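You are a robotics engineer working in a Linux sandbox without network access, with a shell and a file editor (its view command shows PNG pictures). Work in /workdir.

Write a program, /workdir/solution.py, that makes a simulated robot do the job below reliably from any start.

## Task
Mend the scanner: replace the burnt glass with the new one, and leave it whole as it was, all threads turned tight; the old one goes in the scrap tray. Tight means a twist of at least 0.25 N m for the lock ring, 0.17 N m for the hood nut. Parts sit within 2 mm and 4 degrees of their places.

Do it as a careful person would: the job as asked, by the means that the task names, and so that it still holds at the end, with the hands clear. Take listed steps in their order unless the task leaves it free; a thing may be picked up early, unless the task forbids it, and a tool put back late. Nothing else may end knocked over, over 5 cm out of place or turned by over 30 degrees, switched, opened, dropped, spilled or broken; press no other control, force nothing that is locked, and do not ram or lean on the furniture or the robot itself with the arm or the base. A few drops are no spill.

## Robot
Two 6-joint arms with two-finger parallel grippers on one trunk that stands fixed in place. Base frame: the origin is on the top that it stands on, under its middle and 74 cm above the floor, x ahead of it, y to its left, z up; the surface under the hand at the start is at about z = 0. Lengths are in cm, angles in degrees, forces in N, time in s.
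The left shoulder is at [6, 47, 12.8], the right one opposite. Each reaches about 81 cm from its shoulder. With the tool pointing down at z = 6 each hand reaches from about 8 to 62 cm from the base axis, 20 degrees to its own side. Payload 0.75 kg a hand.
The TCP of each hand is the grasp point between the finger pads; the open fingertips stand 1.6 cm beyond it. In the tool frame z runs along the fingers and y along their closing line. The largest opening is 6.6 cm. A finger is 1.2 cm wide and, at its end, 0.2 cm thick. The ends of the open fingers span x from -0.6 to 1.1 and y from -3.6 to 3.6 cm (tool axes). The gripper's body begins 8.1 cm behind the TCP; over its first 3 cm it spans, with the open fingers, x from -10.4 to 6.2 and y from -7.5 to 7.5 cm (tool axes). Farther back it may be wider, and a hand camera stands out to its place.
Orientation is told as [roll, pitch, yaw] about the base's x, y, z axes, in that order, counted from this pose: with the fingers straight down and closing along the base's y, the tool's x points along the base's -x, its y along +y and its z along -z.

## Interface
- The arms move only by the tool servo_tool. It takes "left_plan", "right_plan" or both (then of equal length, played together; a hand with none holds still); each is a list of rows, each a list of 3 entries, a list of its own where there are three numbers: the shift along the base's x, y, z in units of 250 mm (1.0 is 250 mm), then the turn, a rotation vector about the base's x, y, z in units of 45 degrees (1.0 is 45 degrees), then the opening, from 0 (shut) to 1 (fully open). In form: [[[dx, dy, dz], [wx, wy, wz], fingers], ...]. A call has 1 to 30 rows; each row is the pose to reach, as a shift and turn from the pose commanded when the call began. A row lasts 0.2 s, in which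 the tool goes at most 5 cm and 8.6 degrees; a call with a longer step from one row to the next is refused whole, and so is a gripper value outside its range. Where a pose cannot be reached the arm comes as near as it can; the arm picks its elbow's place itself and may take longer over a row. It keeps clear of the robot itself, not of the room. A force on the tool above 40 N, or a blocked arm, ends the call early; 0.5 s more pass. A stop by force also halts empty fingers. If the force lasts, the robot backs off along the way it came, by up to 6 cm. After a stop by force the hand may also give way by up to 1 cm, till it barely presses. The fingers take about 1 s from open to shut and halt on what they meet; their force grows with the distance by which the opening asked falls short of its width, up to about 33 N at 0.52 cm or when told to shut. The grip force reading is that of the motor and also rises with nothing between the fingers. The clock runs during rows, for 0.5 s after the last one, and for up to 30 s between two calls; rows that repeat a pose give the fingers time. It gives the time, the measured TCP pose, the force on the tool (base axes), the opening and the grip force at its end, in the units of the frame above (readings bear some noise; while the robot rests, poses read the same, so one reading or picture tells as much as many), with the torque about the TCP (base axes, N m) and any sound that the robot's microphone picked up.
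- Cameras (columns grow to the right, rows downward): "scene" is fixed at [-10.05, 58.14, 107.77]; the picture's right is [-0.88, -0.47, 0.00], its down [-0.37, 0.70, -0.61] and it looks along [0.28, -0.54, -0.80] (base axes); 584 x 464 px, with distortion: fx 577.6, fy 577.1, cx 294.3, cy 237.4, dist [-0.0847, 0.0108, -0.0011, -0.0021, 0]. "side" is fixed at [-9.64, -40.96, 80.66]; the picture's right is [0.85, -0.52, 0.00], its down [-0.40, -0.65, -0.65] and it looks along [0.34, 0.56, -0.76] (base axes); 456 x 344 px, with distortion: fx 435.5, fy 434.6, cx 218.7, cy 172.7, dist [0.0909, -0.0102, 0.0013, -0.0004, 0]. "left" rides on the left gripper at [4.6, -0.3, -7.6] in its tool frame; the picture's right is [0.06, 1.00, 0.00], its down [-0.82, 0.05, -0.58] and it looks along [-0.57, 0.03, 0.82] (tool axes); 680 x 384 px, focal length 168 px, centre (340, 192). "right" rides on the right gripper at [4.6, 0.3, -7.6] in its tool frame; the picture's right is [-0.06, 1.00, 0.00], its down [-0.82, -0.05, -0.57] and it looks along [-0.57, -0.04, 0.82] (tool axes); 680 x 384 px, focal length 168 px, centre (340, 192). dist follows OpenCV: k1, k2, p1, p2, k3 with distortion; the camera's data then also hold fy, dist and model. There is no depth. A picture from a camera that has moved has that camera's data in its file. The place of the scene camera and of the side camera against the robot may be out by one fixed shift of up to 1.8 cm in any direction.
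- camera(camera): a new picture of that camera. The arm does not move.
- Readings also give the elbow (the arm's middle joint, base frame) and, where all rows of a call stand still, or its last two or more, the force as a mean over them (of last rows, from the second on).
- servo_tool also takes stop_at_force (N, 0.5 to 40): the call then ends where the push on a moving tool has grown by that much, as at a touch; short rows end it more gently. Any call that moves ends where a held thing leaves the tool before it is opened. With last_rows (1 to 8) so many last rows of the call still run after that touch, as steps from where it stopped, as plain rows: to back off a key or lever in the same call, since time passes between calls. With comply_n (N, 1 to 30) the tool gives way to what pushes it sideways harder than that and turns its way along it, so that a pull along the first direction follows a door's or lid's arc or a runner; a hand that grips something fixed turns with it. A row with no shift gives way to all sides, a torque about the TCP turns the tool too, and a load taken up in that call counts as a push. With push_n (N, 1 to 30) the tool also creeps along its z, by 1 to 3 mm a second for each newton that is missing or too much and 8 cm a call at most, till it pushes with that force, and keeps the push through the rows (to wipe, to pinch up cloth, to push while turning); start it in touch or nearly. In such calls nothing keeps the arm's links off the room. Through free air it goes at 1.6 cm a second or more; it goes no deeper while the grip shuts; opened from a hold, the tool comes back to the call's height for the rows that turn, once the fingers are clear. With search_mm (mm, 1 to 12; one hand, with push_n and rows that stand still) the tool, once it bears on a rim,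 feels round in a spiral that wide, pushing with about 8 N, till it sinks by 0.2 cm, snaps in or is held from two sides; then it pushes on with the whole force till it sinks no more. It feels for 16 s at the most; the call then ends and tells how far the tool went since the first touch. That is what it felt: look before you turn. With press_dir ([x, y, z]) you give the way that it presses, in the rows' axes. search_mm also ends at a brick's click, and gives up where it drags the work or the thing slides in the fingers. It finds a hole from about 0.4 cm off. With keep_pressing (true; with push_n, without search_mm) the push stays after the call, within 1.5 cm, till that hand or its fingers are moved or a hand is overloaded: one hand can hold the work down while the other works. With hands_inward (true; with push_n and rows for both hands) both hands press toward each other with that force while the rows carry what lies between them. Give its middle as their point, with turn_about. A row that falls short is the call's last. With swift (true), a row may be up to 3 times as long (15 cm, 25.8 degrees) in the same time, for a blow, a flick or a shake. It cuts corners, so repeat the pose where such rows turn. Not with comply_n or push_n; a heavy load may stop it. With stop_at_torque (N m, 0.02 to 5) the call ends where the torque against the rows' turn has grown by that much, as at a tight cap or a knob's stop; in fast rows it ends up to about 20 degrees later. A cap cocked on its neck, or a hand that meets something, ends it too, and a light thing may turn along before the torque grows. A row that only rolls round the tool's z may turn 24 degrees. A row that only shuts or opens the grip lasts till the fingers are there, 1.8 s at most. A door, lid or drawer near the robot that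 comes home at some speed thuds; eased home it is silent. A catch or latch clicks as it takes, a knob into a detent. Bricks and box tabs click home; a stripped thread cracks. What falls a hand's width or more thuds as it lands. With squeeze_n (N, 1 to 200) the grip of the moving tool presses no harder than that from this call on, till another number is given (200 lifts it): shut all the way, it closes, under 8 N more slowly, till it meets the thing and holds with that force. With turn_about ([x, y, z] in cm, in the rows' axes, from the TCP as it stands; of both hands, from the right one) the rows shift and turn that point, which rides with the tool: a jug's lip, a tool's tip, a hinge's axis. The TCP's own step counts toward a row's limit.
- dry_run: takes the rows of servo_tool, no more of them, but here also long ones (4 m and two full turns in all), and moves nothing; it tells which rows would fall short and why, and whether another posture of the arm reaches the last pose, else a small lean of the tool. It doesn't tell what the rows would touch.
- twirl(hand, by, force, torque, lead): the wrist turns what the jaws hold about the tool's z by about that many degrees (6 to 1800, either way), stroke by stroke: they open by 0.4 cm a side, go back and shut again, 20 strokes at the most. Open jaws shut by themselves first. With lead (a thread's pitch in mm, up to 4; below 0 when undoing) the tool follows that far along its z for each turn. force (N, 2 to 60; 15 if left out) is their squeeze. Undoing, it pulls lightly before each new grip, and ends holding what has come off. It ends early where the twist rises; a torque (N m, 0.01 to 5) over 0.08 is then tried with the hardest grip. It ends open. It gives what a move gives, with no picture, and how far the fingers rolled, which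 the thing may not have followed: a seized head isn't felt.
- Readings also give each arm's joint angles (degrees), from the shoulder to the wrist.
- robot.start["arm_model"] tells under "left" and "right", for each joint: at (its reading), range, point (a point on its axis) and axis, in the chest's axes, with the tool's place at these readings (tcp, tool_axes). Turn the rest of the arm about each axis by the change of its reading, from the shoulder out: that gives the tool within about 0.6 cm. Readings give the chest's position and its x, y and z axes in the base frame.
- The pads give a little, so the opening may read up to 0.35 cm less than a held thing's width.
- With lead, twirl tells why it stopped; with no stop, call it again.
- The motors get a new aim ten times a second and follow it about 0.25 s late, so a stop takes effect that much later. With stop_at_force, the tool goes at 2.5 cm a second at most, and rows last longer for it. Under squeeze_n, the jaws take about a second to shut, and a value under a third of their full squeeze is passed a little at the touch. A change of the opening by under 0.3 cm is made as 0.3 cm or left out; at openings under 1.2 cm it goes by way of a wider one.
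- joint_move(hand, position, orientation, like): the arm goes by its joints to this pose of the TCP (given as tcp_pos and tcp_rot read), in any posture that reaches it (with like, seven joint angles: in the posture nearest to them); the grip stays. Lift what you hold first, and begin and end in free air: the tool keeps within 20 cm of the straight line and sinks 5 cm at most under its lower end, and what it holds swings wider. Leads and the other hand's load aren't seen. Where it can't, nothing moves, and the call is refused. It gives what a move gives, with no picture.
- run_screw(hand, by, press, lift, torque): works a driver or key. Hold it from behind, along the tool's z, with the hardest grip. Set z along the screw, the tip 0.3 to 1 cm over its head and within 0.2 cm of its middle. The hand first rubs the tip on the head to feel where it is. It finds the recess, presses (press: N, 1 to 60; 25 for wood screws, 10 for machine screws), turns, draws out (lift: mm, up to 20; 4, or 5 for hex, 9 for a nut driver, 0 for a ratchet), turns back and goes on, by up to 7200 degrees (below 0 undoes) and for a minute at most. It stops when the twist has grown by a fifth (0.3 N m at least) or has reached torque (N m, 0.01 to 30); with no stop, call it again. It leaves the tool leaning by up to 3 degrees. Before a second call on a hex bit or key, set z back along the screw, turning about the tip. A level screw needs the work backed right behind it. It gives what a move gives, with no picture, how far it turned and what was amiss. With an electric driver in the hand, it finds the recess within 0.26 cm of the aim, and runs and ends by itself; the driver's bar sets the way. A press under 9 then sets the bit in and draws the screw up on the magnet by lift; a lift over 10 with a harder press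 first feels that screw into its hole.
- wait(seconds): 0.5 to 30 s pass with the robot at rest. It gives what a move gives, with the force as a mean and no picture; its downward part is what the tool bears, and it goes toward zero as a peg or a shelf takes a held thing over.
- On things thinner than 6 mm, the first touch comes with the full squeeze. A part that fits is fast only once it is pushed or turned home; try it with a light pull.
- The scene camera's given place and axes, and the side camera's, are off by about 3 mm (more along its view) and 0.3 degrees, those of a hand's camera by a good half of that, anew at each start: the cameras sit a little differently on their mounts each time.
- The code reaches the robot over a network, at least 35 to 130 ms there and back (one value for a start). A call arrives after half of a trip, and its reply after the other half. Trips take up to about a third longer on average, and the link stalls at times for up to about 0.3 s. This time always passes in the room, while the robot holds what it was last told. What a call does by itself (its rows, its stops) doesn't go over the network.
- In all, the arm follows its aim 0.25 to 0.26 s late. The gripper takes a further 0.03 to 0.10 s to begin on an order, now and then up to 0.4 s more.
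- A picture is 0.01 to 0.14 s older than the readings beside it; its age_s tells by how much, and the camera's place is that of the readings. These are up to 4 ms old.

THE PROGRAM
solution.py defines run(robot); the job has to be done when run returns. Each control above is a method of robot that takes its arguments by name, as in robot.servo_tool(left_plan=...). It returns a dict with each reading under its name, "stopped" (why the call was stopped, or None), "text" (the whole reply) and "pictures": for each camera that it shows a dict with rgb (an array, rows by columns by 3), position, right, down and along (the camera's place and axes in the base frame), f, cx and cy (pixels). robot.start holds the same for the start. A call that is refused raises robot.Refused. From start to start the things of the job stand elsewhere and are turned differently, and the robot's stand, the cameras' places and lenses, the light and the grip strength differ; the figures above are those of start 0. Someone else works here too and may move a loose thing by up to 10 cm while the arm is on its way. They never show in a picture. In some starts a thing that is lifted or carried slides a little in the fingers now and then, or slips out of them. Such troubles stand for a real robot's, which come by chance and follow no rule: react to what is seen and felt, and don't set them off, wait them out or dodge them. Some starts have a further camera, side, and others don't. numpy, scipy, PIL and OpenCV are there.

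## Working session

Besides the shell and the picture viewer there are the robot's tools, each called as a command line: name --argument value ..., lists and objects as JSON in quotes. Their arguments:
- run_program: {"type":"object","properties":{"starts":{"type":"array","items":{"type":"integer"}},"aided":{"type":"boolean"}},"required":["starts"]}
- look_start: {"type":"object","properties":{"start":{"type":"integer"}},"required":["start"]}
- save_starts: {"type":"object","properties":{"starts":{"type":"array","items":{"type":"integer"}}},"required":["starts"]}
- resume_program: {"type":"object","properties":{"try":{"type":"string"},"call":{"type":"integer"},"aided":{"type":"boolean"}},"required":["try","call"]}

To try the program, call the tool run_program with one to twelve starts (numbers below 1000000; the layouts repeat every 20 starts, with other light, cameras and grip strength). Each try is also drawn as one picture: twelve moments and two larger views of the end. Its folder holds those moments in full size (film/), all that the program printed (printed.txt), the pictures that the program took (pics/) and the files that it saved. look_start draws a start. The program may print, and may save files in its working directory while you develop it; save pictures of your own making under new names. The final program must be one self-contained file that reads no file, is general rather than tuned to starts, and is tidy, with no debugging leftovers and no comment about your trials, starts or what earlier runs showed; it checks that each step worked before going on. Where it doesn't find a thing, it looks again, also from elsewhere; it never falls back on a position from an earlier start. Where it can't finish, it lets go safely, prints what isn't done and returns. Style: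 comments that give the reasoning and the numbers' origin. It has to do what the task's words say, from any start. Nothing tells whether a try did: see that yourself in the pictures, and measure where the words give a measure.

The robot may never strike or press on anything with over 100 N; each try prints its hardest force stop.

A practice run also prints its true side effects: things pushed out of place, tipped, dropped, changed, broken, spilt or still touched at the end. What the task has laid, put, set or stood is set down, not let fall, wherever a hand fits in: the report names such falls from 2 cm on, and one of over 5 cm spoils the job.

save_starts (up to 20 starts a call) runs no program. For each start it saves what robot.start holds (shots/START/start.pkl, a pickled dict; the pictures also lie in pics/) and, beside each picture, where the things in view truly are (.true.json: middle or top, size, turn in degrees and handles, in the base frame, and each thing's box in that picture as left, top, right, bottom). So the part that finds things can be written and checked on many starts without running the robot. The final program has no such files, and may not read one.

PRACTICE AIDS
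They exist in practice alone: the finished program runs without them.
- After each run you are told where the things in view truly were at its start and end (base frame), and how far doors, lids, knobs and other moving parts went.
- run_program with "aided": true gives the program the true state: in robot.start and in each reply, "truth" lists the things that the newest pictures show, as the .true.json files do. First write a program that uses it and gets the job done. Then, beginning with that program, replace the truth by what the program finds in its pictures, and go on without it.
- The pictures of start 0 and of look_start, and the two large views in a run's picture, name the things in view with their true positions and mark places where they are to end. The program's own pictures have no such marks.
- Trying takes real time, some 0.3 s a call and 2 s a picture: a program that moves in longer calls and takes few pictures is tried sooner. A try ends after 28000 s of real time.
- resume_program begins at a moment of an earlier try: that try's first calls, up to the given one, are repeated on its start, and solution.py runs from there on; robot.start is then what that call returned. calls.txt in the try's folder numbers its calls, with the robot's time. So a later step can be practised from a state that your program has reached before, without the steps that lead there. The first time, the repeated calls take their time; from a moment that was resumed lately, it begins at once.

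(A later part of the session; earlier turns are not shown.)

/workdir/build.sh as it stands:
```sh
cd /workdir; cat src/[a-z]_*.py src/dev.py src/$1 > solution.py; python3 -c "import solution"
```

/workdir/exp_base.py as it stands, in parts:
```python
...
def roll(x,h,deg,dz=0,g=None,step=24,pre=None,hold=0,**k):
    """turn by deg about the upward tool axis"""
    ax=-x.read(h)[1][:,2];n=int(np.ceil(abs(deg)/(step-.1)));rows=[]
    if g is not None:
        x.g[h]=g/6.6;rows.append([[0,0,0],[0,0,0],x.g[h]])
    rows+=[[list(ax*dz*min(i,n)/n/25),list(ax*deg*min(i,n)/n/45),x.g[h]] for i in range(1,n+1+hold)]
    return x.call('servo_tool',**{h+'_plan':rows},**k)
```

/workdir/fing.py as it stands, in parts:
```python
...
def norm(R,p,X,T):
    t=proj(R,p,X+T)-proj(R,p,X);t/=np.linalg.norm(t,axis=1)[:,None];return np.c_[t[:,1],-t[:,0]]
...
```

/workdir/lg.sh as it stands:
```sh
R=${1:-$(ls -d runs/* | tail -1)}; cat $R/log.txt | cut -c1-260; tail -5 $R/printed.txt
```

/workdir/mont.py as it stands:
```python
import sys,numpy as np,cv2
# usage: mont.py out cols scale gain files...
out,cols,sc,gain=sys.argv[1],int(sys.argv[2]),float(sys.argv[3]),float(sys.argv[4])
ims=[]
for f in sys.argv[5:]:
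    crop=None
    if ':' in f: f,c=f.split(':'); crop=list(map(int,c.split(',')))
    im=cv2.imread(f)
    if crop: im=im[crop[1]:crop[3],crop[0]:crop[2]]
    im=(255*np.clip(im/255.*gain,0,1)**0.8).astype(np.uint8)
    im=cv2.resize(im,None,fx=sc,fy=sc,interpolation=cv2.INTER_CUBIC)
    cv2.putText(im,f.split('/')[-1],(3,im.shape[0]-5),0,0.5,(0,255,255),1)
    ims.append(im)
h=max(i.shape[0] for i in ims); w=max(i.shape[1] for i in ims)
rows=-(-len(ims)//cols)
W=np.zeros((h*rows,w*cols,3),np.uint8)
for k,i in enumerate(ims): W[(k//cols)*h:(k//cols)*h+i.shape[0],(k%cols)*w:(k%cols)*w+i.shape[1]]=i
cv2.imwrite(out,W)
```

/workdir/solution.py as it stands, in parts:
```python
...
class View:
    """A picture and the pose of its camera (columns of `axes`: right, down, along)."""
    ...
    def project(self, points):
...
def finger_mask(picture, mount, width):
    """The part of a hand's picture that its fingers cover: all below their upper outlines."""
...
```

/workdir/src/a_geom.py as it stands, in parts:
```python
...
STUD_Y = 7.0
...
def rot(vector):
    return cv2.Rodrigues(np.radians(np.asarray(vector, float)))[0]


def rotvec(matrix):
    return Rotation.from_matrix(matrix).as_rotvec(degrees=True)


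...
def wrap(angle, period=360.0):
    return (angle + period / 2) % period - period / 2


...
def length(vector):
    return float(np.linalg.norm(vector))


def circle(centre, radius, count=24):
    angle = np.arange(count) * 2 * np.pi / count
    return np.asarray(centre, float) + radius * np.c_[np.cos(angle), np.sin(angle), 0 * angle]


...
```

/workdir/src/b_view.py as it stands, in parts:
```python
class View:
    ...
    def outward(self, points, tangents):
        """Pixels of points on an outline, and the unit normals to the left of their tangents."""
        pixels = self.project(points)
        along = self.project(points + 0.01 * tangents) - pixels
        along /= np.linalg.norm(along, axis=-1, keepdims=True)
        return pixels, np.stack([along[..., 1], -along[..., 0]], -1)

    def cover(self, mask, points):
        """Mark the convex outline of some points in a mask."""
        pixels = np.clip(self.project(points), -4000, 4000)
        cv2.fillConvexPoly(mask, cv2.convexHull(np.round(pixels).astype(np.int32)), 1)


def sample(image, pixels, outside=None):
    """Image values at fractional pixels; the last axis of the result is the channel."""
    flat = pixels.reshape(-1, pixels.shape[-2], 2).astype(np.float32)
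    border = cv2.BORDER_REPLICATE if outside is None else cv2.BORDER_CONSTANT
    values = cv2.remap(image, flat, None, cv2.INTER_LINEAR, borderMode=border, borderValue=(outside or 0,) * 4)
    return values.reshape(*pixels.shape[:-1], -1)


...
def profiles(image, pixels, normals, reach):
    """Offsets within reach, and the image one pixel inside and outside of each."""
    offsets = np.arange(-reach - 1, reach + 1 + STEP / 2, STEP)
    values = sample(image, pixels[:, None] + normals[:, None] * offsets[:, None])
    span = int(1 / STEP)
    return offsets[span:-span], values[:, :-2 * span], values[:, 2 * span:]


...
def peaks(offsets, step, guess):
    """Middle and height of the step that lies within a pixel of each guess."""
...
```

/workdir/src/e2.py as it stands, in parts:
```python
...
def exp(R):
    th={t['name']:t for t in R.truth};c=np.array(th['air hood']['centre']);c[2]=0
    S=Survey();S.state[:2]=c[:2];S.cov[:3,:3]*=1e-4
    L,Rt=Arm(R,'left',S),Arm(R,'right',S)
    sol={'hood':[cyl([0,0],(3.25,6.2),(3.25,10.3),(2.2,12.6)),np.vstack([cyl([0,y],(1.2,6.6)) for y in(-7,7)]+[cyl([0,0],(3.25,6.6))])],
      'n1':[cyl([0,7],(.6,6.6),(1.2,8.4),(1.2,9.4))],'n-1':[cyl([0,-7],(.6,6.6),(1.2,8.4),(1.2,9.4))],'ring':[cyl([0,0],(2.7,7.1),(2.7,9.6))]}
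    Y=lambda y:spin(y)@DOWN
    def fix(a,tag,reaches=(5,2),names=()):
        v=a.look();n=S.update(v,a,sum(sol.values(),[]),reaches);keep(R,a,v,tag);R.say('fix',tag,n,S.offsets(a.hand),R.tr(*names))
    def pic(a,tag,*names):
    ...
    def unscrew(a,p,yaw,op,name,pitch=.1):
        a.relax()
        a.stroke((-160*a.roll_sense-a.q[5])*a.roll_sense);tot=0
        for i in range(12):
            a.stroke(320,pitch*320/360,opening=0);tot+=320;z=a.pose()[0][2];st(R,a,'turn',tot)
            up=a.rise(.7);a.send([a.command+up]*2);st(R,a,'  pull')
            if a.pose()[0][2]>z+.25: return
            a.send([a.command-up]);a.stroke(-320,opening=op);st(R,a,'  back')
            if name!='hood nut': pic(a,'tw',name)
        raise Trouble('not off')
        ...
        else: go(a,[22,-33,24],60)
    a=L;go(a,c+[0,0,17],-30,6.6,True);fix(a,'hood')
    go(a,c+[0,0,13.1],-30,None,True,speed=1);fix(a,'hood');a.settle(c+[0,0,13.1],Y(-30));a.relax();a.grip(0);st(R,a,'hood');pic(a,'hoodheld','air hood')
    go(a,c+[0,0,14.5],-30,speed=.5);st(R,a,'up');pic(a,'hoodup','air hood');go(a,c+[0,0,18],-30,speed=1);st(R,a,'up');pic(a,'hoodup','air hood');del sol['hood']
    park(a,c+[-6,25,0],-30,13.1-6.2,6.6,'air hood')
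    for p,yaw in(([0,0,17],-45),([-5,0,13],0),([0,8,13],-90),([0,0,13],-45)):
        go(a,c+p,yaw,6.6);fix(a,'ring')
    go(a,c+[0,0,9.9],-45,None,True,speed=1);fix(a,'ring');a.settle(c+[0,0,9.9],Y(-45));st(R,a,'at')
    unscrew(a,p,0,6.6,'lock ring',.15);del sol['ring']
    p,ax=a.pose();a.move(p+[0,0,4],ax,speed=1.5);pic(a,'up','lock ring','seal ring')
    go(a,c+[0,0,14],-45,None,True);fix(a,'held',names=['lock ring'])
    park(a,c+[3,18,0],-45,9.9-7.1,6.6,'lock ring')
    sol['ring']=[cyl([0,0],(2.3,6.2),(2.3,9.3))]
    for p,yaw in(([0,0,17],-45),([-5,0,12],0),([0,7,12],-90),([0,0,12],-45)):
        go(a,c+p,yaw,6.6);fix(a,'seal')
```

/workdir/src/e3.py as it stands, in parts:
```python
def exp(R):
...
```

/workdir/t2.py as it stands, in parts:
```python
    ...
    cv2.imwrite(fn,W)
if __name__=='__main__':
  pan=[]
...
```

```bash
cd /workdir && sh lg.sh | cut -c1-200; R=runs/009_start0; ls $R/*.png | tr '\n' ' '; python3 mont.py tmp/m.png 3 2 1.6 $(for f in $R/p*sealgrip.png $R/p*held.png $R/p*_glass.png $R/p*glassgrip.png $R/p*_empty.png; do echo $f:240,50,453,230; done)
```

```text
4 settled True 3 l [24.51  4.96 10.12] [  0.2  -0.3 -44.9] F [ 1.2 -3.8 -0.5] T -0.02 w 5.6 t 518.4
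5 fix seal 4 [ 0.77 -0.37  0.93 -0.09 -2.39  2.05] []
5 at l [24.49  4.98 10.17] [  0.4  -0.5 -45. ] F [ 1.2 -3.8 -0.5] T -0.02 w 5.6 t 518.4
7 grip l [24.48  5.06 10.2 ] [  0.5  -0.3 -44.9] F [-0.7  0.5 -0.2] T 0.03 w 3.98 t 521.2
8 pic sealgrip [('seal ring', [24.4, 5.1, 8.8], -90.0, 0)]
9 up l [24.45  5.02 11.06] [  0.2  -0.3 -44.9] F [ 0.1 -0.6 -1.3] T 0.02 w 3.98 t 522.8
10 pic sealup [('seal ring', [24.4, 5.1, 9.7], -90.0, 0), ('burnt glass', [24.4, 5.0, 8.1], -91.0, 0)]
12 settled True 1 l [24.55  4.98 14.09] [ -0.2   0.1 -45.1] F [ 1.3  0.7 -1.5] T 0.05 w 3.98 t 525.0
13 fix held 3 [ 0.78 -0.36  0.91 -0.11 -2.34  2.12] [('seal ring', [24.5, 5.0, 12.7], -90.0, 1), ('burnt glass', [24.4, 5.0, 8.1], -91.0, 0)]
17 settled True 2 l [35.51 17.97  2.63] [  0.4  -0.5 -44.9] F [ 1.9 -0.3 -0.2] T -0.06 w 3.98 t 530.9
18 pic park [('seal ring', [35.5, 18.2, 1.3], -90.0, 0)]
19 down l [35.55 17.84  1.81] [  0.3  -0.5 -45.3] F [-1.3 -0.4  6.6] T 0.04 w 3.98 t 532.7
21 pic let [('seal ring', [35.5, 18.1, 0.5], -90.0, 0)]
23 pic left [('seal ring', [35.5, 18.1, 0.5], -90.0, 0)]
26 fix glass 4 [ 0.81 -0.35  0.92 -0.2  -2.38  2.15] []
28 fix glass 3 [ 0.64 -0.29  0.83 -0.19 -2.36  1.94] []
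30 fix glass 4 [ 0.67 -0.25  1.03  0.26 -2.84  1.79] []
32 fix glass 4 [ 0.77 -0.39  0.98 -0.09 -2.44  2.02] []
35 settled True 2 l [24.45  4.99  9.58] [ -0.    0.5 -44.8] F [ 0.  -1.2  1.3] T 0.03 w 5.1 t 554.4
36 fix glass 4 [ 0.82 -0.42  1.04 -0.22 -2.5   2.1 ] []
36 at l [24.46  5.    9.56] [  0.1   0.5 -44.8] F [ 0.  -1.2  1.3] T 0.03 w 5.1 t 554.4
38 grip l [24.52  4.91  9.58] [ -0.    0.3 -44.8] F [ 0.9 -1.6  2.3] T -0.01 w 3.47 t 556.9
39 pic glassgrip [('burnt glass', [24.5, 4.9, 8.1], -91.0, 0)]
40 up l [24.43  5.06 10.99] [  0.    0.7 -44.7] F [ 0.4 -0.2 -2.4] T 0.0 w 3.47 t 558.9
41 pic glassup [('burnt glass', [24.4, 5.1, 9.5], -91.0, 0)]
44 settled True 2 l [24.47  4.98 14.04] [  0.   -0.  -45.5] F [-0.4  0.4  0. ] T 0.04 w 3.47 t 562.0
45 fix held 3 [ 0.82 -0.4   1.   -0.18 -2.4   2.25] [('burnt glass', [24.4, 5.0, 12.6], -92.0, 0)]
50 settled True 3 l [15.53  6.    3.12] [  0.2  -0.1 -45.2] F [ 0.   2.2 -0.6] T -0.04 w 3.47 t 568.2
51 pic park [('burnt glass', [15.5, 5.8, 1.5], -92.0, 1)]
52 down l [15.27  5.63  2.42] [ -0.5  -0.6 -45.3] F [-2.9  0.5  5.3] T 0.14 w 3.47 t 570.1
54 pic let [('burnt glass', [15.3, 5.4, 0.8], -92.0, 0)]
56 pic left [('burnt glass', [15.3, 5.4, 0.8], -92.0, 0)]
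59 fix empty 4 [ 0.85 -0.37  1.01 -0.19 -2.43  2.18] []
61 fix empty 3 [ 0.62 -0.34  0.9  -0.19 -2.42  1.89] []
63 fix empty 4 [ 0.63 -0.27  1.07  0.28 -2.89  1.76] []
65 fix empty 4 [ 0.74 -0.41  1.02 -0.04 -2.49  2.02] []
runs/009_start0/film.png runs/009_start0/p005_seal.png runs/009_start0/p008_sealgrip.png runs/009_start0/p010_sealup.png runs/009_start0/p013_held.png runs/009_start0/p018_park.png runs/009_start0/p021_let.png runs/009_start0/p023_left.png runs/009_start0/p026_glass.png runs/009_start0/p028_glass.png runs/009_start0/p030_glass.png runs/009_start0/p032_glass.png runs/009_start0/p036_glass.png runs/009_start0/p039_glassgrip.png runs/009_start0/p041_glassup.png runs/009_start0/p045_held.png runs/009_start0/p051_park.png runs/009_start0/p054_let.png runs/009_start0/p056_left.png runs/009_start0/p059_empty.png runs/009_start0/p061_empty.png runs/009_start0/p063_empty.png runs/009_start0/p065_empty.png 
```

View /workdir/tmp/m.png

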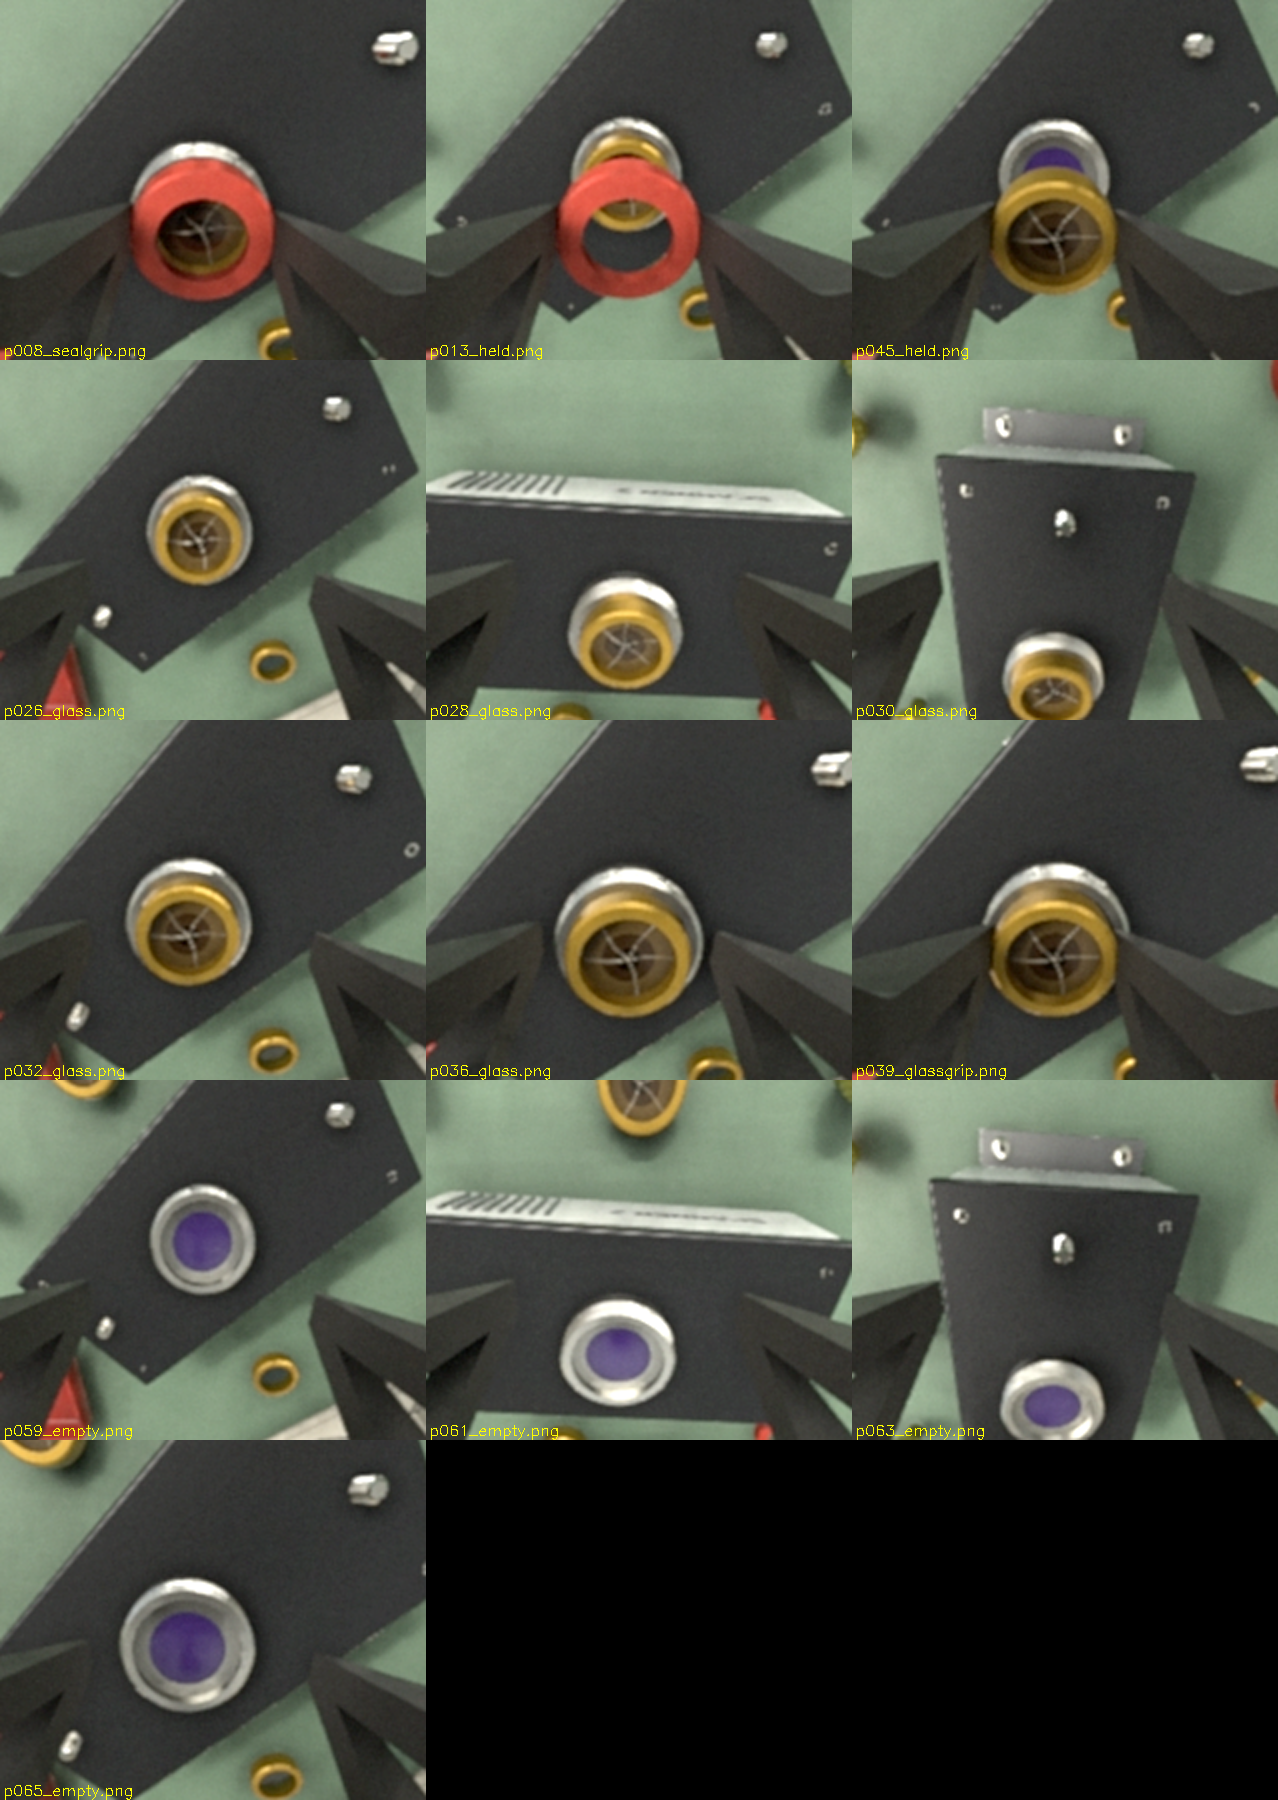

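```bash
cd /workdir && cat > tmp/lib.py <<'E'
import sys;sys.path.insert(0,'/workdir')
import pickle,numpy as np,cv2,glob
from solution import *
np.set_printoptions(suppress=True,linewidth=200,precision=2)
def load(f):
    f=f if f.startswith('/') else '/workdir/runs/'+f
    f=f[:-4] if f.endswith(('.png','.pkl')) else f
    d=pickle.load(open(f+'.pkl','rb'));rgb=cv2.imread(f+'.png')[...,::-1]
    pic=dict(rgb=rgb,f=168.4,cx=340.,cy=192.)
    v=View(pic,d['position'],d['axes']);v.hidden=finger_mask(pic,d['mount'],d['width']);d['pic']=pic
    return v,d
def ortho(v,c,z,half,res):
    g=np.arange(-half,half,res);X,Y=np.meshgrid(g,-g)
    P=np.stack([X+c[0],Y+c[1],0*X+z],-1)
    return cv2.remap(v.rgb,v.project(P).astype(np.float32),None,cv2.INTER_CUBIC)
def show(im,gain=1.6): return (255*np.clip(im[...,::-1]/255.*gain,0,1)**.8).astype(np.uint8).copy()
def sheet(ims,cols,out='/workdir/tmp/m.png'):
    h=max(i.shape[0] for i in ims); w=max(i.shape[1] for i in ims);rows=-(-len(ims)//cols)
    W=np.zeros((h*rows,w*cols,3),np.uint8)
    for k,i in enumerate(ims): W[(k//cols)*h:(k//cols)*h+i.shape[0],(k%cols)*w:(k%cols)*w+i.shape[1]]=i
    cv2.imwrite(out,W)
E
cat > tmp/d3.py <<'E'
from lib import *
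ims=[]
for f,c,z,half in(('009_start0/p005_seal',(24.5,5),9.3,3),('009_start0/p036_glass',(24.4,5),8.8,3),('009_start0/p065_empty',(24.5,5),7.8,3),('008_start0/p277_ring',(24.5,5),9.6,4),('008_start0/p028_nut',(24.5,12),9.4,2),('008_start0/p234_hood',(24.5,5),12.6,4)):
    v,d=load(f);res=half/210;im=show(ortho(v,c,z,half,res))
    for t in np.arange(-half,half,.5):
        k=int((t+half)/res);L=8 if abs(t-round(t))<.01 else 4
        cv2.line(im,(k,210-L),(k,210+L),(255,255,0),1);cv2.line(im,(210-L,k),(210+L,k),(255,255,0),1)
    ims.append(im)
sheet(ims,3)
E
cd tmp && python3 d3.py
```

```text
(no output)
```

View /workdir/tmp/m.png

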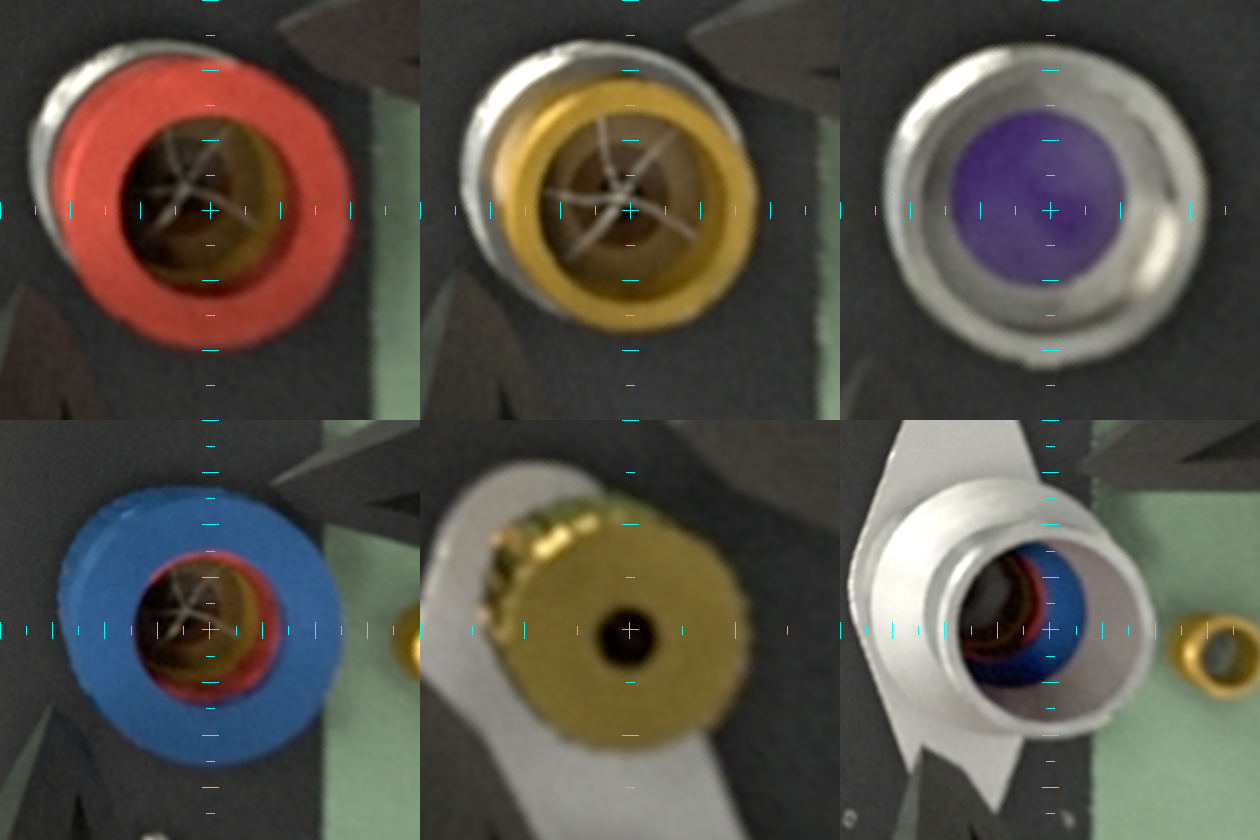

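```bash
cd /workdir/tmp && cat > d4.py <<'E'
from lib import *
import json
def hsv(c):
    return cv2.cvtColor(np.float32(c).reshape(1,1,3)/255,cv2.COLOR_RGB2HSV)[0,0]*[1,100,255]
for k in range(20):
    s=pickle.load(open(f'../shots/{k}/start.pkl','rb'));o=[]
    for cam in('scene','side','left','right'):
        v=View(s['pictures'][cam])
        g=np.stack(np.meshgrid(np.arange(10,40,1.),np.arange(-30,30,1.),[0.]),-1).reshape(-1,30,3)
        px=v.project(g);ok=(px>0).all(-1)&(px<v.rgb.shape[1::-1]).all(-1)
        c=sample(v.rgb,px)[ok];c=c[(c[:,1]>c[:,0]*1.05)&(c[:,1]>c[:,2]*1.03)&(c[:,1]>30)]
        m=np.median(c,0);o.append('%3d %3d %3d (%.2f %.2f)'%(*m,m[0]/m[1],m[2]/m[1]))
    print(k,' | '.join(o))
for f,c,z,r in(('009_start0/p005_seal',(24.5,5),9.3,1.7),('009_start0/p036_glass',(24.4,5),8.8,1.55),('008_start0/p277_ring',(24.5,5),9.6,2),('008_start0/p028_nut',(24.5,12),9.4,.7),('008_start0/p234_hood',(24.5,5),12.6,1.92)):
    v,d=load(f);m=np.median(sample(v.rgb,v.project(circle([*c,z],r))),0);print(f,m,hsv(m))
E
python3 d4.py
```

```text
0  53  67  52 (0.79 0.78) |  63  74  57 (0.85 0.77) |  69  85  67 (0.81 0.78) |  71  86  66 (0.83 0.77)
1  55  71  59 (0.78 0.83) |  54  64  51 (0.85 0.79) |  66  81  67 (0.82 0.83) |  55  72  62 (0.76 0.86)
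2  54  72  60 (0.75 0.83) |  50  62  50 (0.80 0.81) |  59  74  59 (0.81 0.81) |  69  84  66 (0.82 0.78)
3  64  80  64 (0.80 0.80) |  69  82  64 (0.85 0.78) |  58  73  58 (0.79 0.79) |  73  88  69 (0.84 0.80)
4  67  79  60 (0.85 0.76) |  71  83  62 (0.86 0.76) |  80  94  74 (0.85 0.79) |  86 100  78 (0.86 0.78)
5  55  66  53 (0.83 0.81) |  53  62  48 (0.85 0.79) |  61  77  64 (0.79 0.83) |  71  86  70 (0.83 0.82)
6  57  68  54 (0.83 0.79) |  57  72  58 (0.79 0.81) |  75  87  69 (0.86 0.79) |  94 109  86 (0.86 0.79)
7  58  67  50 (0.85 0.74) |  63  72  53 (0.88 0.74) |  69  79  59 (0.88 0.76) |  68  81  61 (0.84 0.75)
8  57  67  52 (0.86 0.79) |  58  69  56 (0.84 0.81) |  73  84  67 (0.87 0.79) |  96 115  94 (0.83 0.81)
9  53  63  49 (0.84 0.79) |  49  63  52 (0.77 0.82) |  61  74  62 (0.83 0.84) |  74  91  75 (0.81 0.83)
10  50  59  44 (0.84 0.75) |  50  62  49 (0.81 0.79) |  59  72  56 (0.82 0.79) |  78  93  74 (0.83 0.79)
11  61  69  53 (0.88 0.77) |  54  65  52 (0.83 0.79) |  58  67  52 (0.86 0.77) |  74  89  74 (0.83 0.83)
12  53  64  50 (0.82 0.78) |  60  70  54 (0.86 0.77) |  59  72  57 (0.82 0.79) |  80 101  83 (0.79 0.82)
13  66  75  57 (0.89 0.76) |  64  72  56 (0.88 0.77) |  68  82  64 (0.84 0.79) |  75  88  67 (0.85 0.76)
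14  67  80  64 (0.83 0.80) |  63  78  65 (0.81 0.83) |  80  97  80 (0.82 0.82) |  77  93  74 (0.83 0.80)
15  63  74  59 (0.85 0.80) |  90 105  88 (0.86 0.84) |  84  97  77 (0.86 0.79) |  97 114  91 (0.86 0.81)
numpy/_core/fromnumeric.py:3860: RuntimeWarning: Mean of empty slice.
  return _methods._mean(a, axis=axis, dtype=dtype,
numpy/_core/_methods.py:136: RuntimeWarning: invalid value encountered in divide
  ret = um.true_divide(
Traceback (most recent call last):
  File "/workdir/tmp/d4.py", line 12, in <module>
    m=np.median(c,0);o.append('%3d %3d %3d (%.2f %.2f)'%(*m,m[0]/m[1],m[2]/m[1]))
                              ~~~~~~~~~~~~~~~~~~~~~~~~~^~~~~~~~~~~~~~~~~~~~~~~~~
ValueError: cannot convert float NaN to integer
```

```bash
cd /workdir/tmp && sed -i 's/m=np.median(c,0);o.append/m=np.nan_to_num(np.median(c,0),nan=1);o.append/' d4.py && python3 d4.py 2>/dev/null | tail -9; cd ..; python3 mont.py tmp/m.png 4 0.6 2 $(for k in 16 17 18 19 1 2 3 5; do ls shots/$k/pics/*scene.png; done)
```

```text
16  53  66  52 (0.81 0.80) |  49  59  45 (0.83 0.77) |   1   1   1 (1.00 1.00) |  75  95  78 (0.79 0.82)
17  53  64  49 (0.83 0.76) |  59  69  51 (0.86 0.73) |  59  79  64 (0.75 0.81) |  99 110  79 (0.90 0.72)
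18  59  72  59 (0.82 0.82) |  56  68  55 (0.82 0.80) |  61  74  59 (0.83 0.80) |  72  87  70 (0.83 0.82)
19  58  69  56 (0.84 0.81) |  55  69  55 (0.81 0.80) |  63  75  61 (0.84 0.81) |  66  80  65 (0.83 0.82)
009_start0/p005_seal [103.53  30.04  22.1 ] [  5.85  78.65 103.53]
009_start0/p036_glass [93.66 69.86 21.36] [40.25 77.19 93.66]
008_start0/p277_ring [18.21 41.2  70.66] [213.7   74.22  70.66]
008_start0/p028_nut [57.15 46.88 17.2 ] [44.58 69.9  57.15]
008_start0/p234_hood [96.05 95.57 89.52] [55.62  6.8  96.05]
```

View /workdir/tmp/m.png

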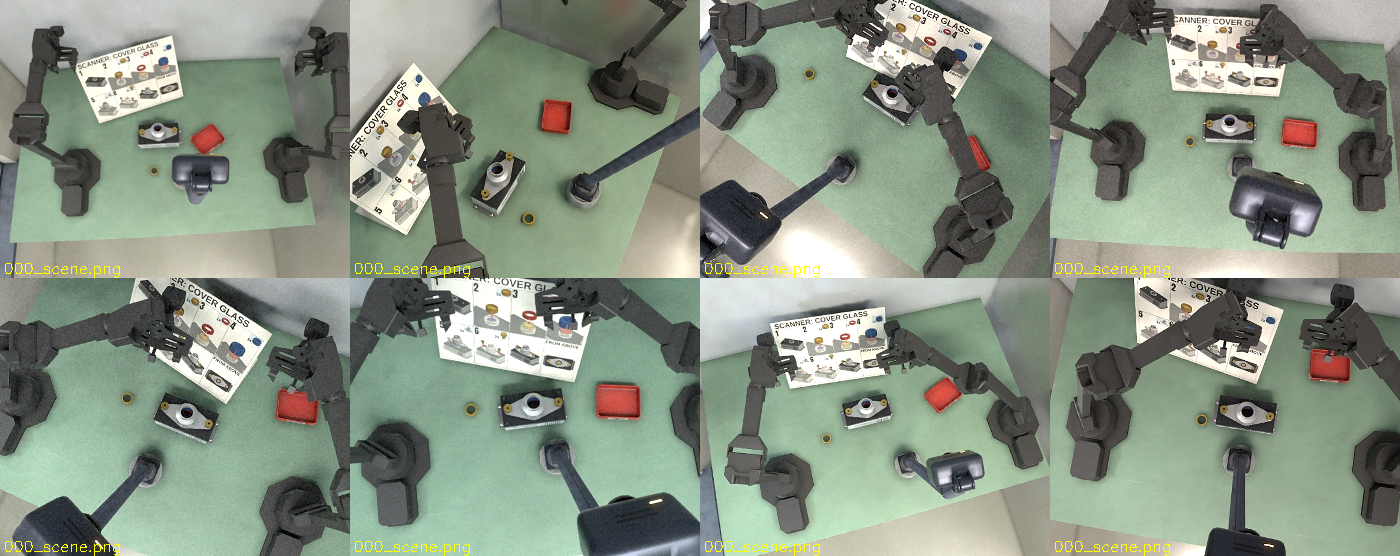

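```bash
cd /workdir && cat > src/e_parts.py <<'E'


HUES = {"brass": 45.0, "red": 5.0, "blue": 214.0}


def ramp(value, low, high):
    return np.clip((value - low) / (high - low), 0, 1)


def paint(rgb, colour):
    """How much each pixel looks like a colour, from 0 to 1."""
    rgb = np.ascontiguousarray(rgb, np.float32)
    hue, saturation, value = np.moveaxis(cv2.cvtColor(rgb, cv2.COLOR_RGB2HSV), -1, 0)
    if colour in HUES:
        off = np.abs(wrap(hue - HUES[colour]))
        return ramp(off, 26, 14) * ramp(saturation * value / (value + 8), 0.28, 0.45)
    # The table's green exceeds its red and blue by a fifth; the light's cast is under a twentieth.
    green = (rgb[..., 1] - (rgb[..., 0] + rgb[..., 2]) / 2) / (value + 8)
    table = ramp(green, 0.07, 0.13) * ramp(np.abs(hue - 120), 60, 45)
    if colour == "table":
        return table
    light = np.median(value[table > 0.9]) if (table > 0.9).any() else np.median(value)
    if colour == "black":
        return ramp(value / light, 0.62, 0.42) * ramp(green, 0.16, 0.10)
    return ramp(green, 0.13, 0.07) * ramp(saturation, 0.35, 0.22) * ramp(value / light, 0.5, 0.75)   # silver


def rim(radius, z, y=0.0):
    return circle([0.0, y, z], radius, int(16 + 20 * radius))


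def hull_rim(points, spacing=0.3):
    """Evenly spaced points round the convex outline of some points at one height."""
    corners = points[cv2.convexHull(points[:, :2].astype(np.float32), returnPoints=False)[:, 0]]
    corners = np.vstack([corners, corners[:1]])
    run = np.r_[0, np.cumsum(np.linalg.norm(np.diff(corners, axis=0), axis=1))]
    return np.stack([np.interp(np.arange(0, run[-1], spacing), run, column) for column in corners.T], 1)


def depth_outside(pixels, others):
    """How far pixels lie outside of the convex outline of others (below 0: inside)."""
    hull = cv2.convexHull(others.astype(np.float32))[:, 0]
    edges = np.roll(hull, -1, 0) - hull
    normals = np.c_[edges[:, 1], -edges[:, 0]] / (np.linalg.norm(edges, axis=1)[:, None] + 1e-9)
    return (pixels @ normals.T - (hull * normals).sum(1)).max(1)


class Shape:
    """A part in its own frame, whose origin is the middle of its foot.

    It is made of convex bodies, each given by its rims, and has a bore from the top."""

    def __init__(self, colour, bodies, bore):
        self.colour, self.bodies, self.bore = colour, [np.vstack(rims) for rims in bodies], bore
        self.points = np.vstack(self.bodies)
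        self.height = self.points[:, 2].max()
        top = self.points[self.points[:, 2] == self.height]
        self.radius = np.abs(top[:, 0]).max()                    # where the fingers take it
        self.reach = np.linalg.norm(self.points[:, :2], axis=1).max()
        clockwise = lambda points: np.roll(points, 1, 0) - np.roll(points, -1, 0)
        self.tangents = np.vstack([clockwise(points) for rims in bodies for points in rims])
        self.inner = rim(bore, self.height)
        self.inner_tangents = -clockwise(self.inner)

    def contour(self, view, foot, axes):
        """Points and tangents of the outline that a view shows, the near side of the bore included."""
        pixels = view.project(self.points @ axes.T + foot)
        seen = np.ones(len(pixels), bool)
        for body in self.bodies:
            seen &= depth_outside(pixels, view.project(body @ axes.T + foot)) > -0.1
        eye = (view.position - foot) @ axes
        # A narrow bore is dark all round; a wide one shows its own wall on the far side.
        near = (((eye - self.inner) * self.inner)[:, :2].sum(1) > 0) | (self.bore < 0.5)
        return (np.vstack([self.points[seen], self.inner[near]]),
                np.vstack([self.tangents[seen], self.inner_tangents[near]]))

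    def draw(self, view, foot, axes):
        """A mask of the pixels that have the part's colour."""
        mask, hole = np.zeros_like(view.hidden), np.zeros_like(view.hidden)
        for body in self.bodies:
            view.cover(mask, body @ axes.T + foot)
        view.cover(hole, (self.inner * [0.85, 0.85, 1]) @ axes.T + foot)
        return mask & ~hole

    def shift_in(self, view, colour, foot, axes, reach):
        """The shift in pixels, up to reach, that lays the part's picture on its colour best, and how well."""
        mask = self.draw(view, foot, axes)
        halo = cv2.dilate(mask, np.ones((11, 11), np.uint8)) & ~mask
        free = view.hidden == 0
        if (mask * free).sum() < 30:
            return np.zeros(2), 0.0
        x, y, w, h = cv2.boundingRect(halo)
        window = lambda image: np.pad(image.astype(np.float32), reach)[y:y + h + 2 * reach, x:x + w + 2 * reach]
        share = lambda area: [cv2.matchTemplate(window(image), area[y:y + h, x:x + w].astype(np.float32), cv2.TM_CCORR)
                              for image in (colour * free, free)]
        (inside, inside_seen), (outside, outside_seen) = share(mask), share(halo)
        score = inside / (inside_seen + 0.1 * mask.sum()) - outside / (outside_seen + 0.1 * halo.sum())
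        _, best, _, where = cv2.minMaxLoc(score)
        return np.array(where) - reach, best

    def fit(self, view, foot, axes, spread, frame=np.eye(3), search=0):
        """Fit the pose to the outline in a view.  Gives foot, axes and the share of the outline found.

        `spread` tells how far the guess may be off: three shifts of the top and three turns
        about it, along the axes of `frame`.  With `search`, it may be that many pixels off."""
        colour = paint(view.rgb, self.colour)
        hidden = cv2.dilate(view.hidden, np.ones((5, 5), np.uint8)).astype(np.float32)
        top, spread = foot + self.height * axes[:, 2], np.array(spread, float)

        def pose(change):
            turned = rot(frame @ change[3:]) @ axes
            return top + frame @ change[:3] - self.height * turned[:, 2], turned

        def project(points, change):
            at, turned = pose(change)
            return view.project(points @ turned.T + at)

        change, found = np.zeros(6), 0.0
        for reach in ([0] if search else []) + [5, 3, 2, 1.5]:
            at, turned = pose(change)
            points, tangents = self.contour(view, at, turned)
            pixels, normals = view.outward(points @ turned.T + at, tangents @ turned.T)
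            if reach:
                free = sample(hidden, pixels, outside=1)[:, 0] == 0
                if free.sum() < 12:
                    return foot, axes, 0.0
                points, pixels, normals = points[free], pixels[free], normals[free]
                offsets, inner, outer = profiles(view.rgb, pixels, normals, reach + 1)
                step = np.linalg.norm(outer - inner, axis=2)
                inside = profiles(colour, pixels - normals, normals, reach + 1)[1][..., 0]
                outside = profiles(colour, pixels + normals, normals, reach + 1)[2][..., 0]
                score = np.minimum(step / 25, 1) * inside * (1.25 - outside) * np.exp(-0.5 * (offsets / reach) ** 2)
                offset, _ = peaks(offsets, step, offsets[score.argmax(1)])
                trust = np.minimum(score.max(1) / 0.6, 1)
            else:
                offset, trust = normals @ self.shift_in(view, colour, at, turned, search)[0], np.ones(len(points))
            target = pixels + offset[:, None] * normals
            for k in range(5):
                now = project(points, change)
                error = ((target - now) * normals).sum(1)
                slope = np.stack([((project(points, change + 1e-3 * unit) - now) * normals).sum(1) / 1e-3
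                                  for unit in np.eye(6)], 1)
                agree = 1 / (1 + (error / (0.3 * reach if reach and k else 50)) ** 2)
                # Neighbouring points err together, so each counts as good to 1.5 pixels only.
                weight = trust ** 2 * agree / 1.5 ** 2
                change += np.linalg.solve(slope.T @ (slope * weight[:, None]) + np.diag(spread ** -2),
                                          slope.T @ (error * weight) - change / spread ** 2)
            found = float(np.mean(trust * (np.abs(error) < 1.0)))
        return *pose(change), found


# Radii and heights were read off hand-camera pictures; the top rims are a little chamfered.
NUT = Shape("brass", [[rim(1.17, 2.8), rim(1.19, 1.8)], [rim(0.55, 1.8), rim(0.55, 0.0)]], 0.3)
GLASS = Shape("brass", [[rim(1.77, 1.5), rim(1.8, 0.0)]], 1.3)
SEAL = Shape("red", [[rim(2.07, 1.0), rim(2.1, 0.0)]], 1.28)
RING = Shape("blue", [[rim(2.6, 2.5), rim(2.68, 2.3), rim(2.68, 0.0)]], 1.45)
FLANGE = [hull_rim(np.vstack([rim(3.25, z), rim(1.2, z, STUD_Y), rim(1.2, z, -STUD_Y)])) for z in (0.0, 0.4)]
HOOD = Shape("silver", [FLANGE, [rim(3.15, 0.4), rim(3.15, 4.1), rim(2.1, 5.2)], [rim(2.1, 5.2), rim(2.1, 6.4)]], 1.78)
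E
sh build.sh e3.py; cat > tmp/d5.py <<'E'
from lib import *
import time
SH={'hood nut':NUT,'new glass':GLASS,'burnt glass':GLASS,'seal ring':SEAL,'lock ring':RING,'air hood':HOOD}
def draw(v,sh,foot,axes,tag,half=70,sc=3):
    pts,_=sh.contour(v,foot,axes);px=v.project(pts@axes.T+foot);c=np.round((px.max(0)+px.min(0))/2).astype(int);half=int((px.max(0)-px.min(0)).max()/2+14);sc=160/half
    im=cv2.warpAffine(v.rgb,np.array([[sc,0,sc*(half-c[0])],[0,sc,sc*(half-c[1])]]),(320,320),flags=cv2.INTER_CUBIC);im=show(im)
    for p in px: cv2.circle(im,tuple(np.round((p-c+half)*sc*16).astype(int).tolist()),12,(255,0,255),-1,cv2.LINE_AA,4)
    cv2.putText(im,tag,(3,315),0,.45,(0,255,255),1);return im
if __name__=='__main__':
  rng=np.random.default_rng(0);ims=[]
  for f,name,held in(('008_start0/p018_nut','hood nut',0),('008_start0/p028_nut','hood nut',0),('008_start0/p081_held','hood nut',1),('008_start0/p103_park','hood nut',1),('008_start0/p108_left','hood nut',0),('008_start0/p185_held','hood nut',1),('008_start0/p212_left','hood nut',0),
   ('008_start0/p248_hoodup','air hood',1),('008_start0/p253_park','air hood',1),('008_start0/p258_left','air hood',0),('008_start0/p267_ring','lock ring',0),('008_start0/p337_held','lock ring',1),('008_start0/p353_left','lock ring',0),
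   ('009_start0/p013_held','seal ring',1),('009_start0/p023_left','seal ring',0),('009_start0/p045_held','burnt glass',1),('009_start0/p056_left','burnt glass',0),('009_start0/p032_glass','burnt glass',0),('009_start0/p032_glass','new glass',0),('009_start0/p005_seal','seal ring',0)):
    v,d=load(f);sh=SH[name];tax=v.axes@d['mount'][1].T;tcp=v.position-tax@d['mount'][0]
    t=min([t for t in d['truth'] if t['name']==name],key=lambda t:length(np.array(t['centre'])-tcp));foot=np.array(t['centre'])-[0,0,sh.height/2]
    out=[];t0=time.time()
    for k in range(4):
        g=foot+rng.normal(size=3)*[.4,.4,.1]
        if held: a,ax,q=sh.fit(v,g,np.eye(3),[1,1,.3,3,5,3 if sh is HOOD else .01],tax,25)
        else: a,ax,q=sh.fit(v,g,np.eye(3),[1,1,.3,.5,.5,3 if sh is HOOD else .01],search=25)
        out.append(np.r_[a+ax[:,2]*sh.height/2-t['centre'],rotvec(ax),q])
    out=np.array(out);print(f[11:],name,'tilt',t['tilt'],np.median(out,0),'sd',out.std(0)[:3],round((time.time()-t0)/4,2));ims.append(draw(v,sh,a,ax,f[11:]))
  sheet(ims,5)
E
cd tmp; python3 d5.py
```

```text
p018_nut hood nut tilt 0 [ 0.05 -0.11 -0.19 -0.   -0.02  0.    0.97] sd [0.01 0.   0.02] 0.02
p028_nut hood nut tilt 0 [ 0.02 -0.12 -0.13  0.04 -0.01  0.    0.97] sd [0.   0.   0.01] 0.02
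p081_held hood nut tilt 1 [-0.03 -0.17 -0.12  0.57 -0.32 -0.01  0.72] sd [0.01 0.01 0.02] 0.02
p103_park hood nut tilt 0 [-0.11  0.11 -0.1   0.16  0.24  0.    0.47] sd [0.06 0.05 0.1 ] 0.02
p108_left hood nut tilt 0 [ 0.01  0.09 -0.19 -0.01 -0.01  0.    0.75] sd [0.01 0.01 0.03] 0.01
p185_held hood nut tilt 1 [ 0.06  0.11 -0.17  0.22 -0.62 -0.    0.93] sd [0.01 0.01 0.03] 0.02
p212_left hood nut tilt 0 [ 0.07  0.15 -0.19  0.   -0.    0.    0.73] sd [0.01 0.01 0.05] 0.02
p248_hoodup air hood tilt 0 [-0.19 -0.01 -0.06  0.25  2.97 -2.6   0.66] sd [0.01 0.   0.01] 0.02
p253_park air hood tilt 1 [-0.01  0.13 -0.28  0.59  3.51 -3.16  0.74] sd [0.01 0.   0.01] 0.03
p258_left air hood tilt 0 [ 0.1   0.05 -0.01 -0.05  0.14 -0.21  0.44] sd [0.   0.   0.02] 0.02
p267_ring lock ring tilt 0 [-0.01 -0.01 -0.02  0.05  0.11 -0.    0.96] sd [0. 0. 0.] 0.02
p337_held lock ring tilt 4 [ 0.01 -0.02 -0.08 -1.09 -2.86 -0.    1.  ] sd [0. 0. 0.] 0.02
p353_left lock ring tilt 0 [ 0.07 -0.04 -0.4  -0.05 -0.1   0.    0.86] sd [0.   0.01 0.01] 0.02
p013_held seal ring tilt 1 [ 0.03 -0.02 -0.2  -1.17 -0.29  0.    0.95] sd [0.01 0.01 0.02] 0.03
p023_left seal ring tilt 0 [ 0.03 -0.21 -0.29 -0.03 -0.02 -0.    0.9 ] sd [0.01 0.01 0.02] 0.02
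p045_held burnt glass tilt 0 [ 0.02 -0.03 -0.17  0.06 -1.14 -0.    0.74] sd [0.   0.   0.01] 0.02
p056_left burnt glass tilt 0 [-0.    0.12 -0.2  -0.02 -0.02  0.    0.57] sd [0.01 0.01 0.03] 0.02
p032_glass burnt glass tilt 0 [-0.04  0.12  0.07 -0.    0.    0.    0.64] sd [0.01 0.02 0.03] 0.02
p032_glass new glass tilt 0 [ 0.01 -0.   -0.21 -0.   -0.01 -0.    0.76] sd [0.08 0.04 0.09] 0.02
p005_seal seal ring tilt 0 [-0.08  0.09 -0.01  0.01 -0.01  0.    0.88] sd [0.   0.   0.01] 0.02
```

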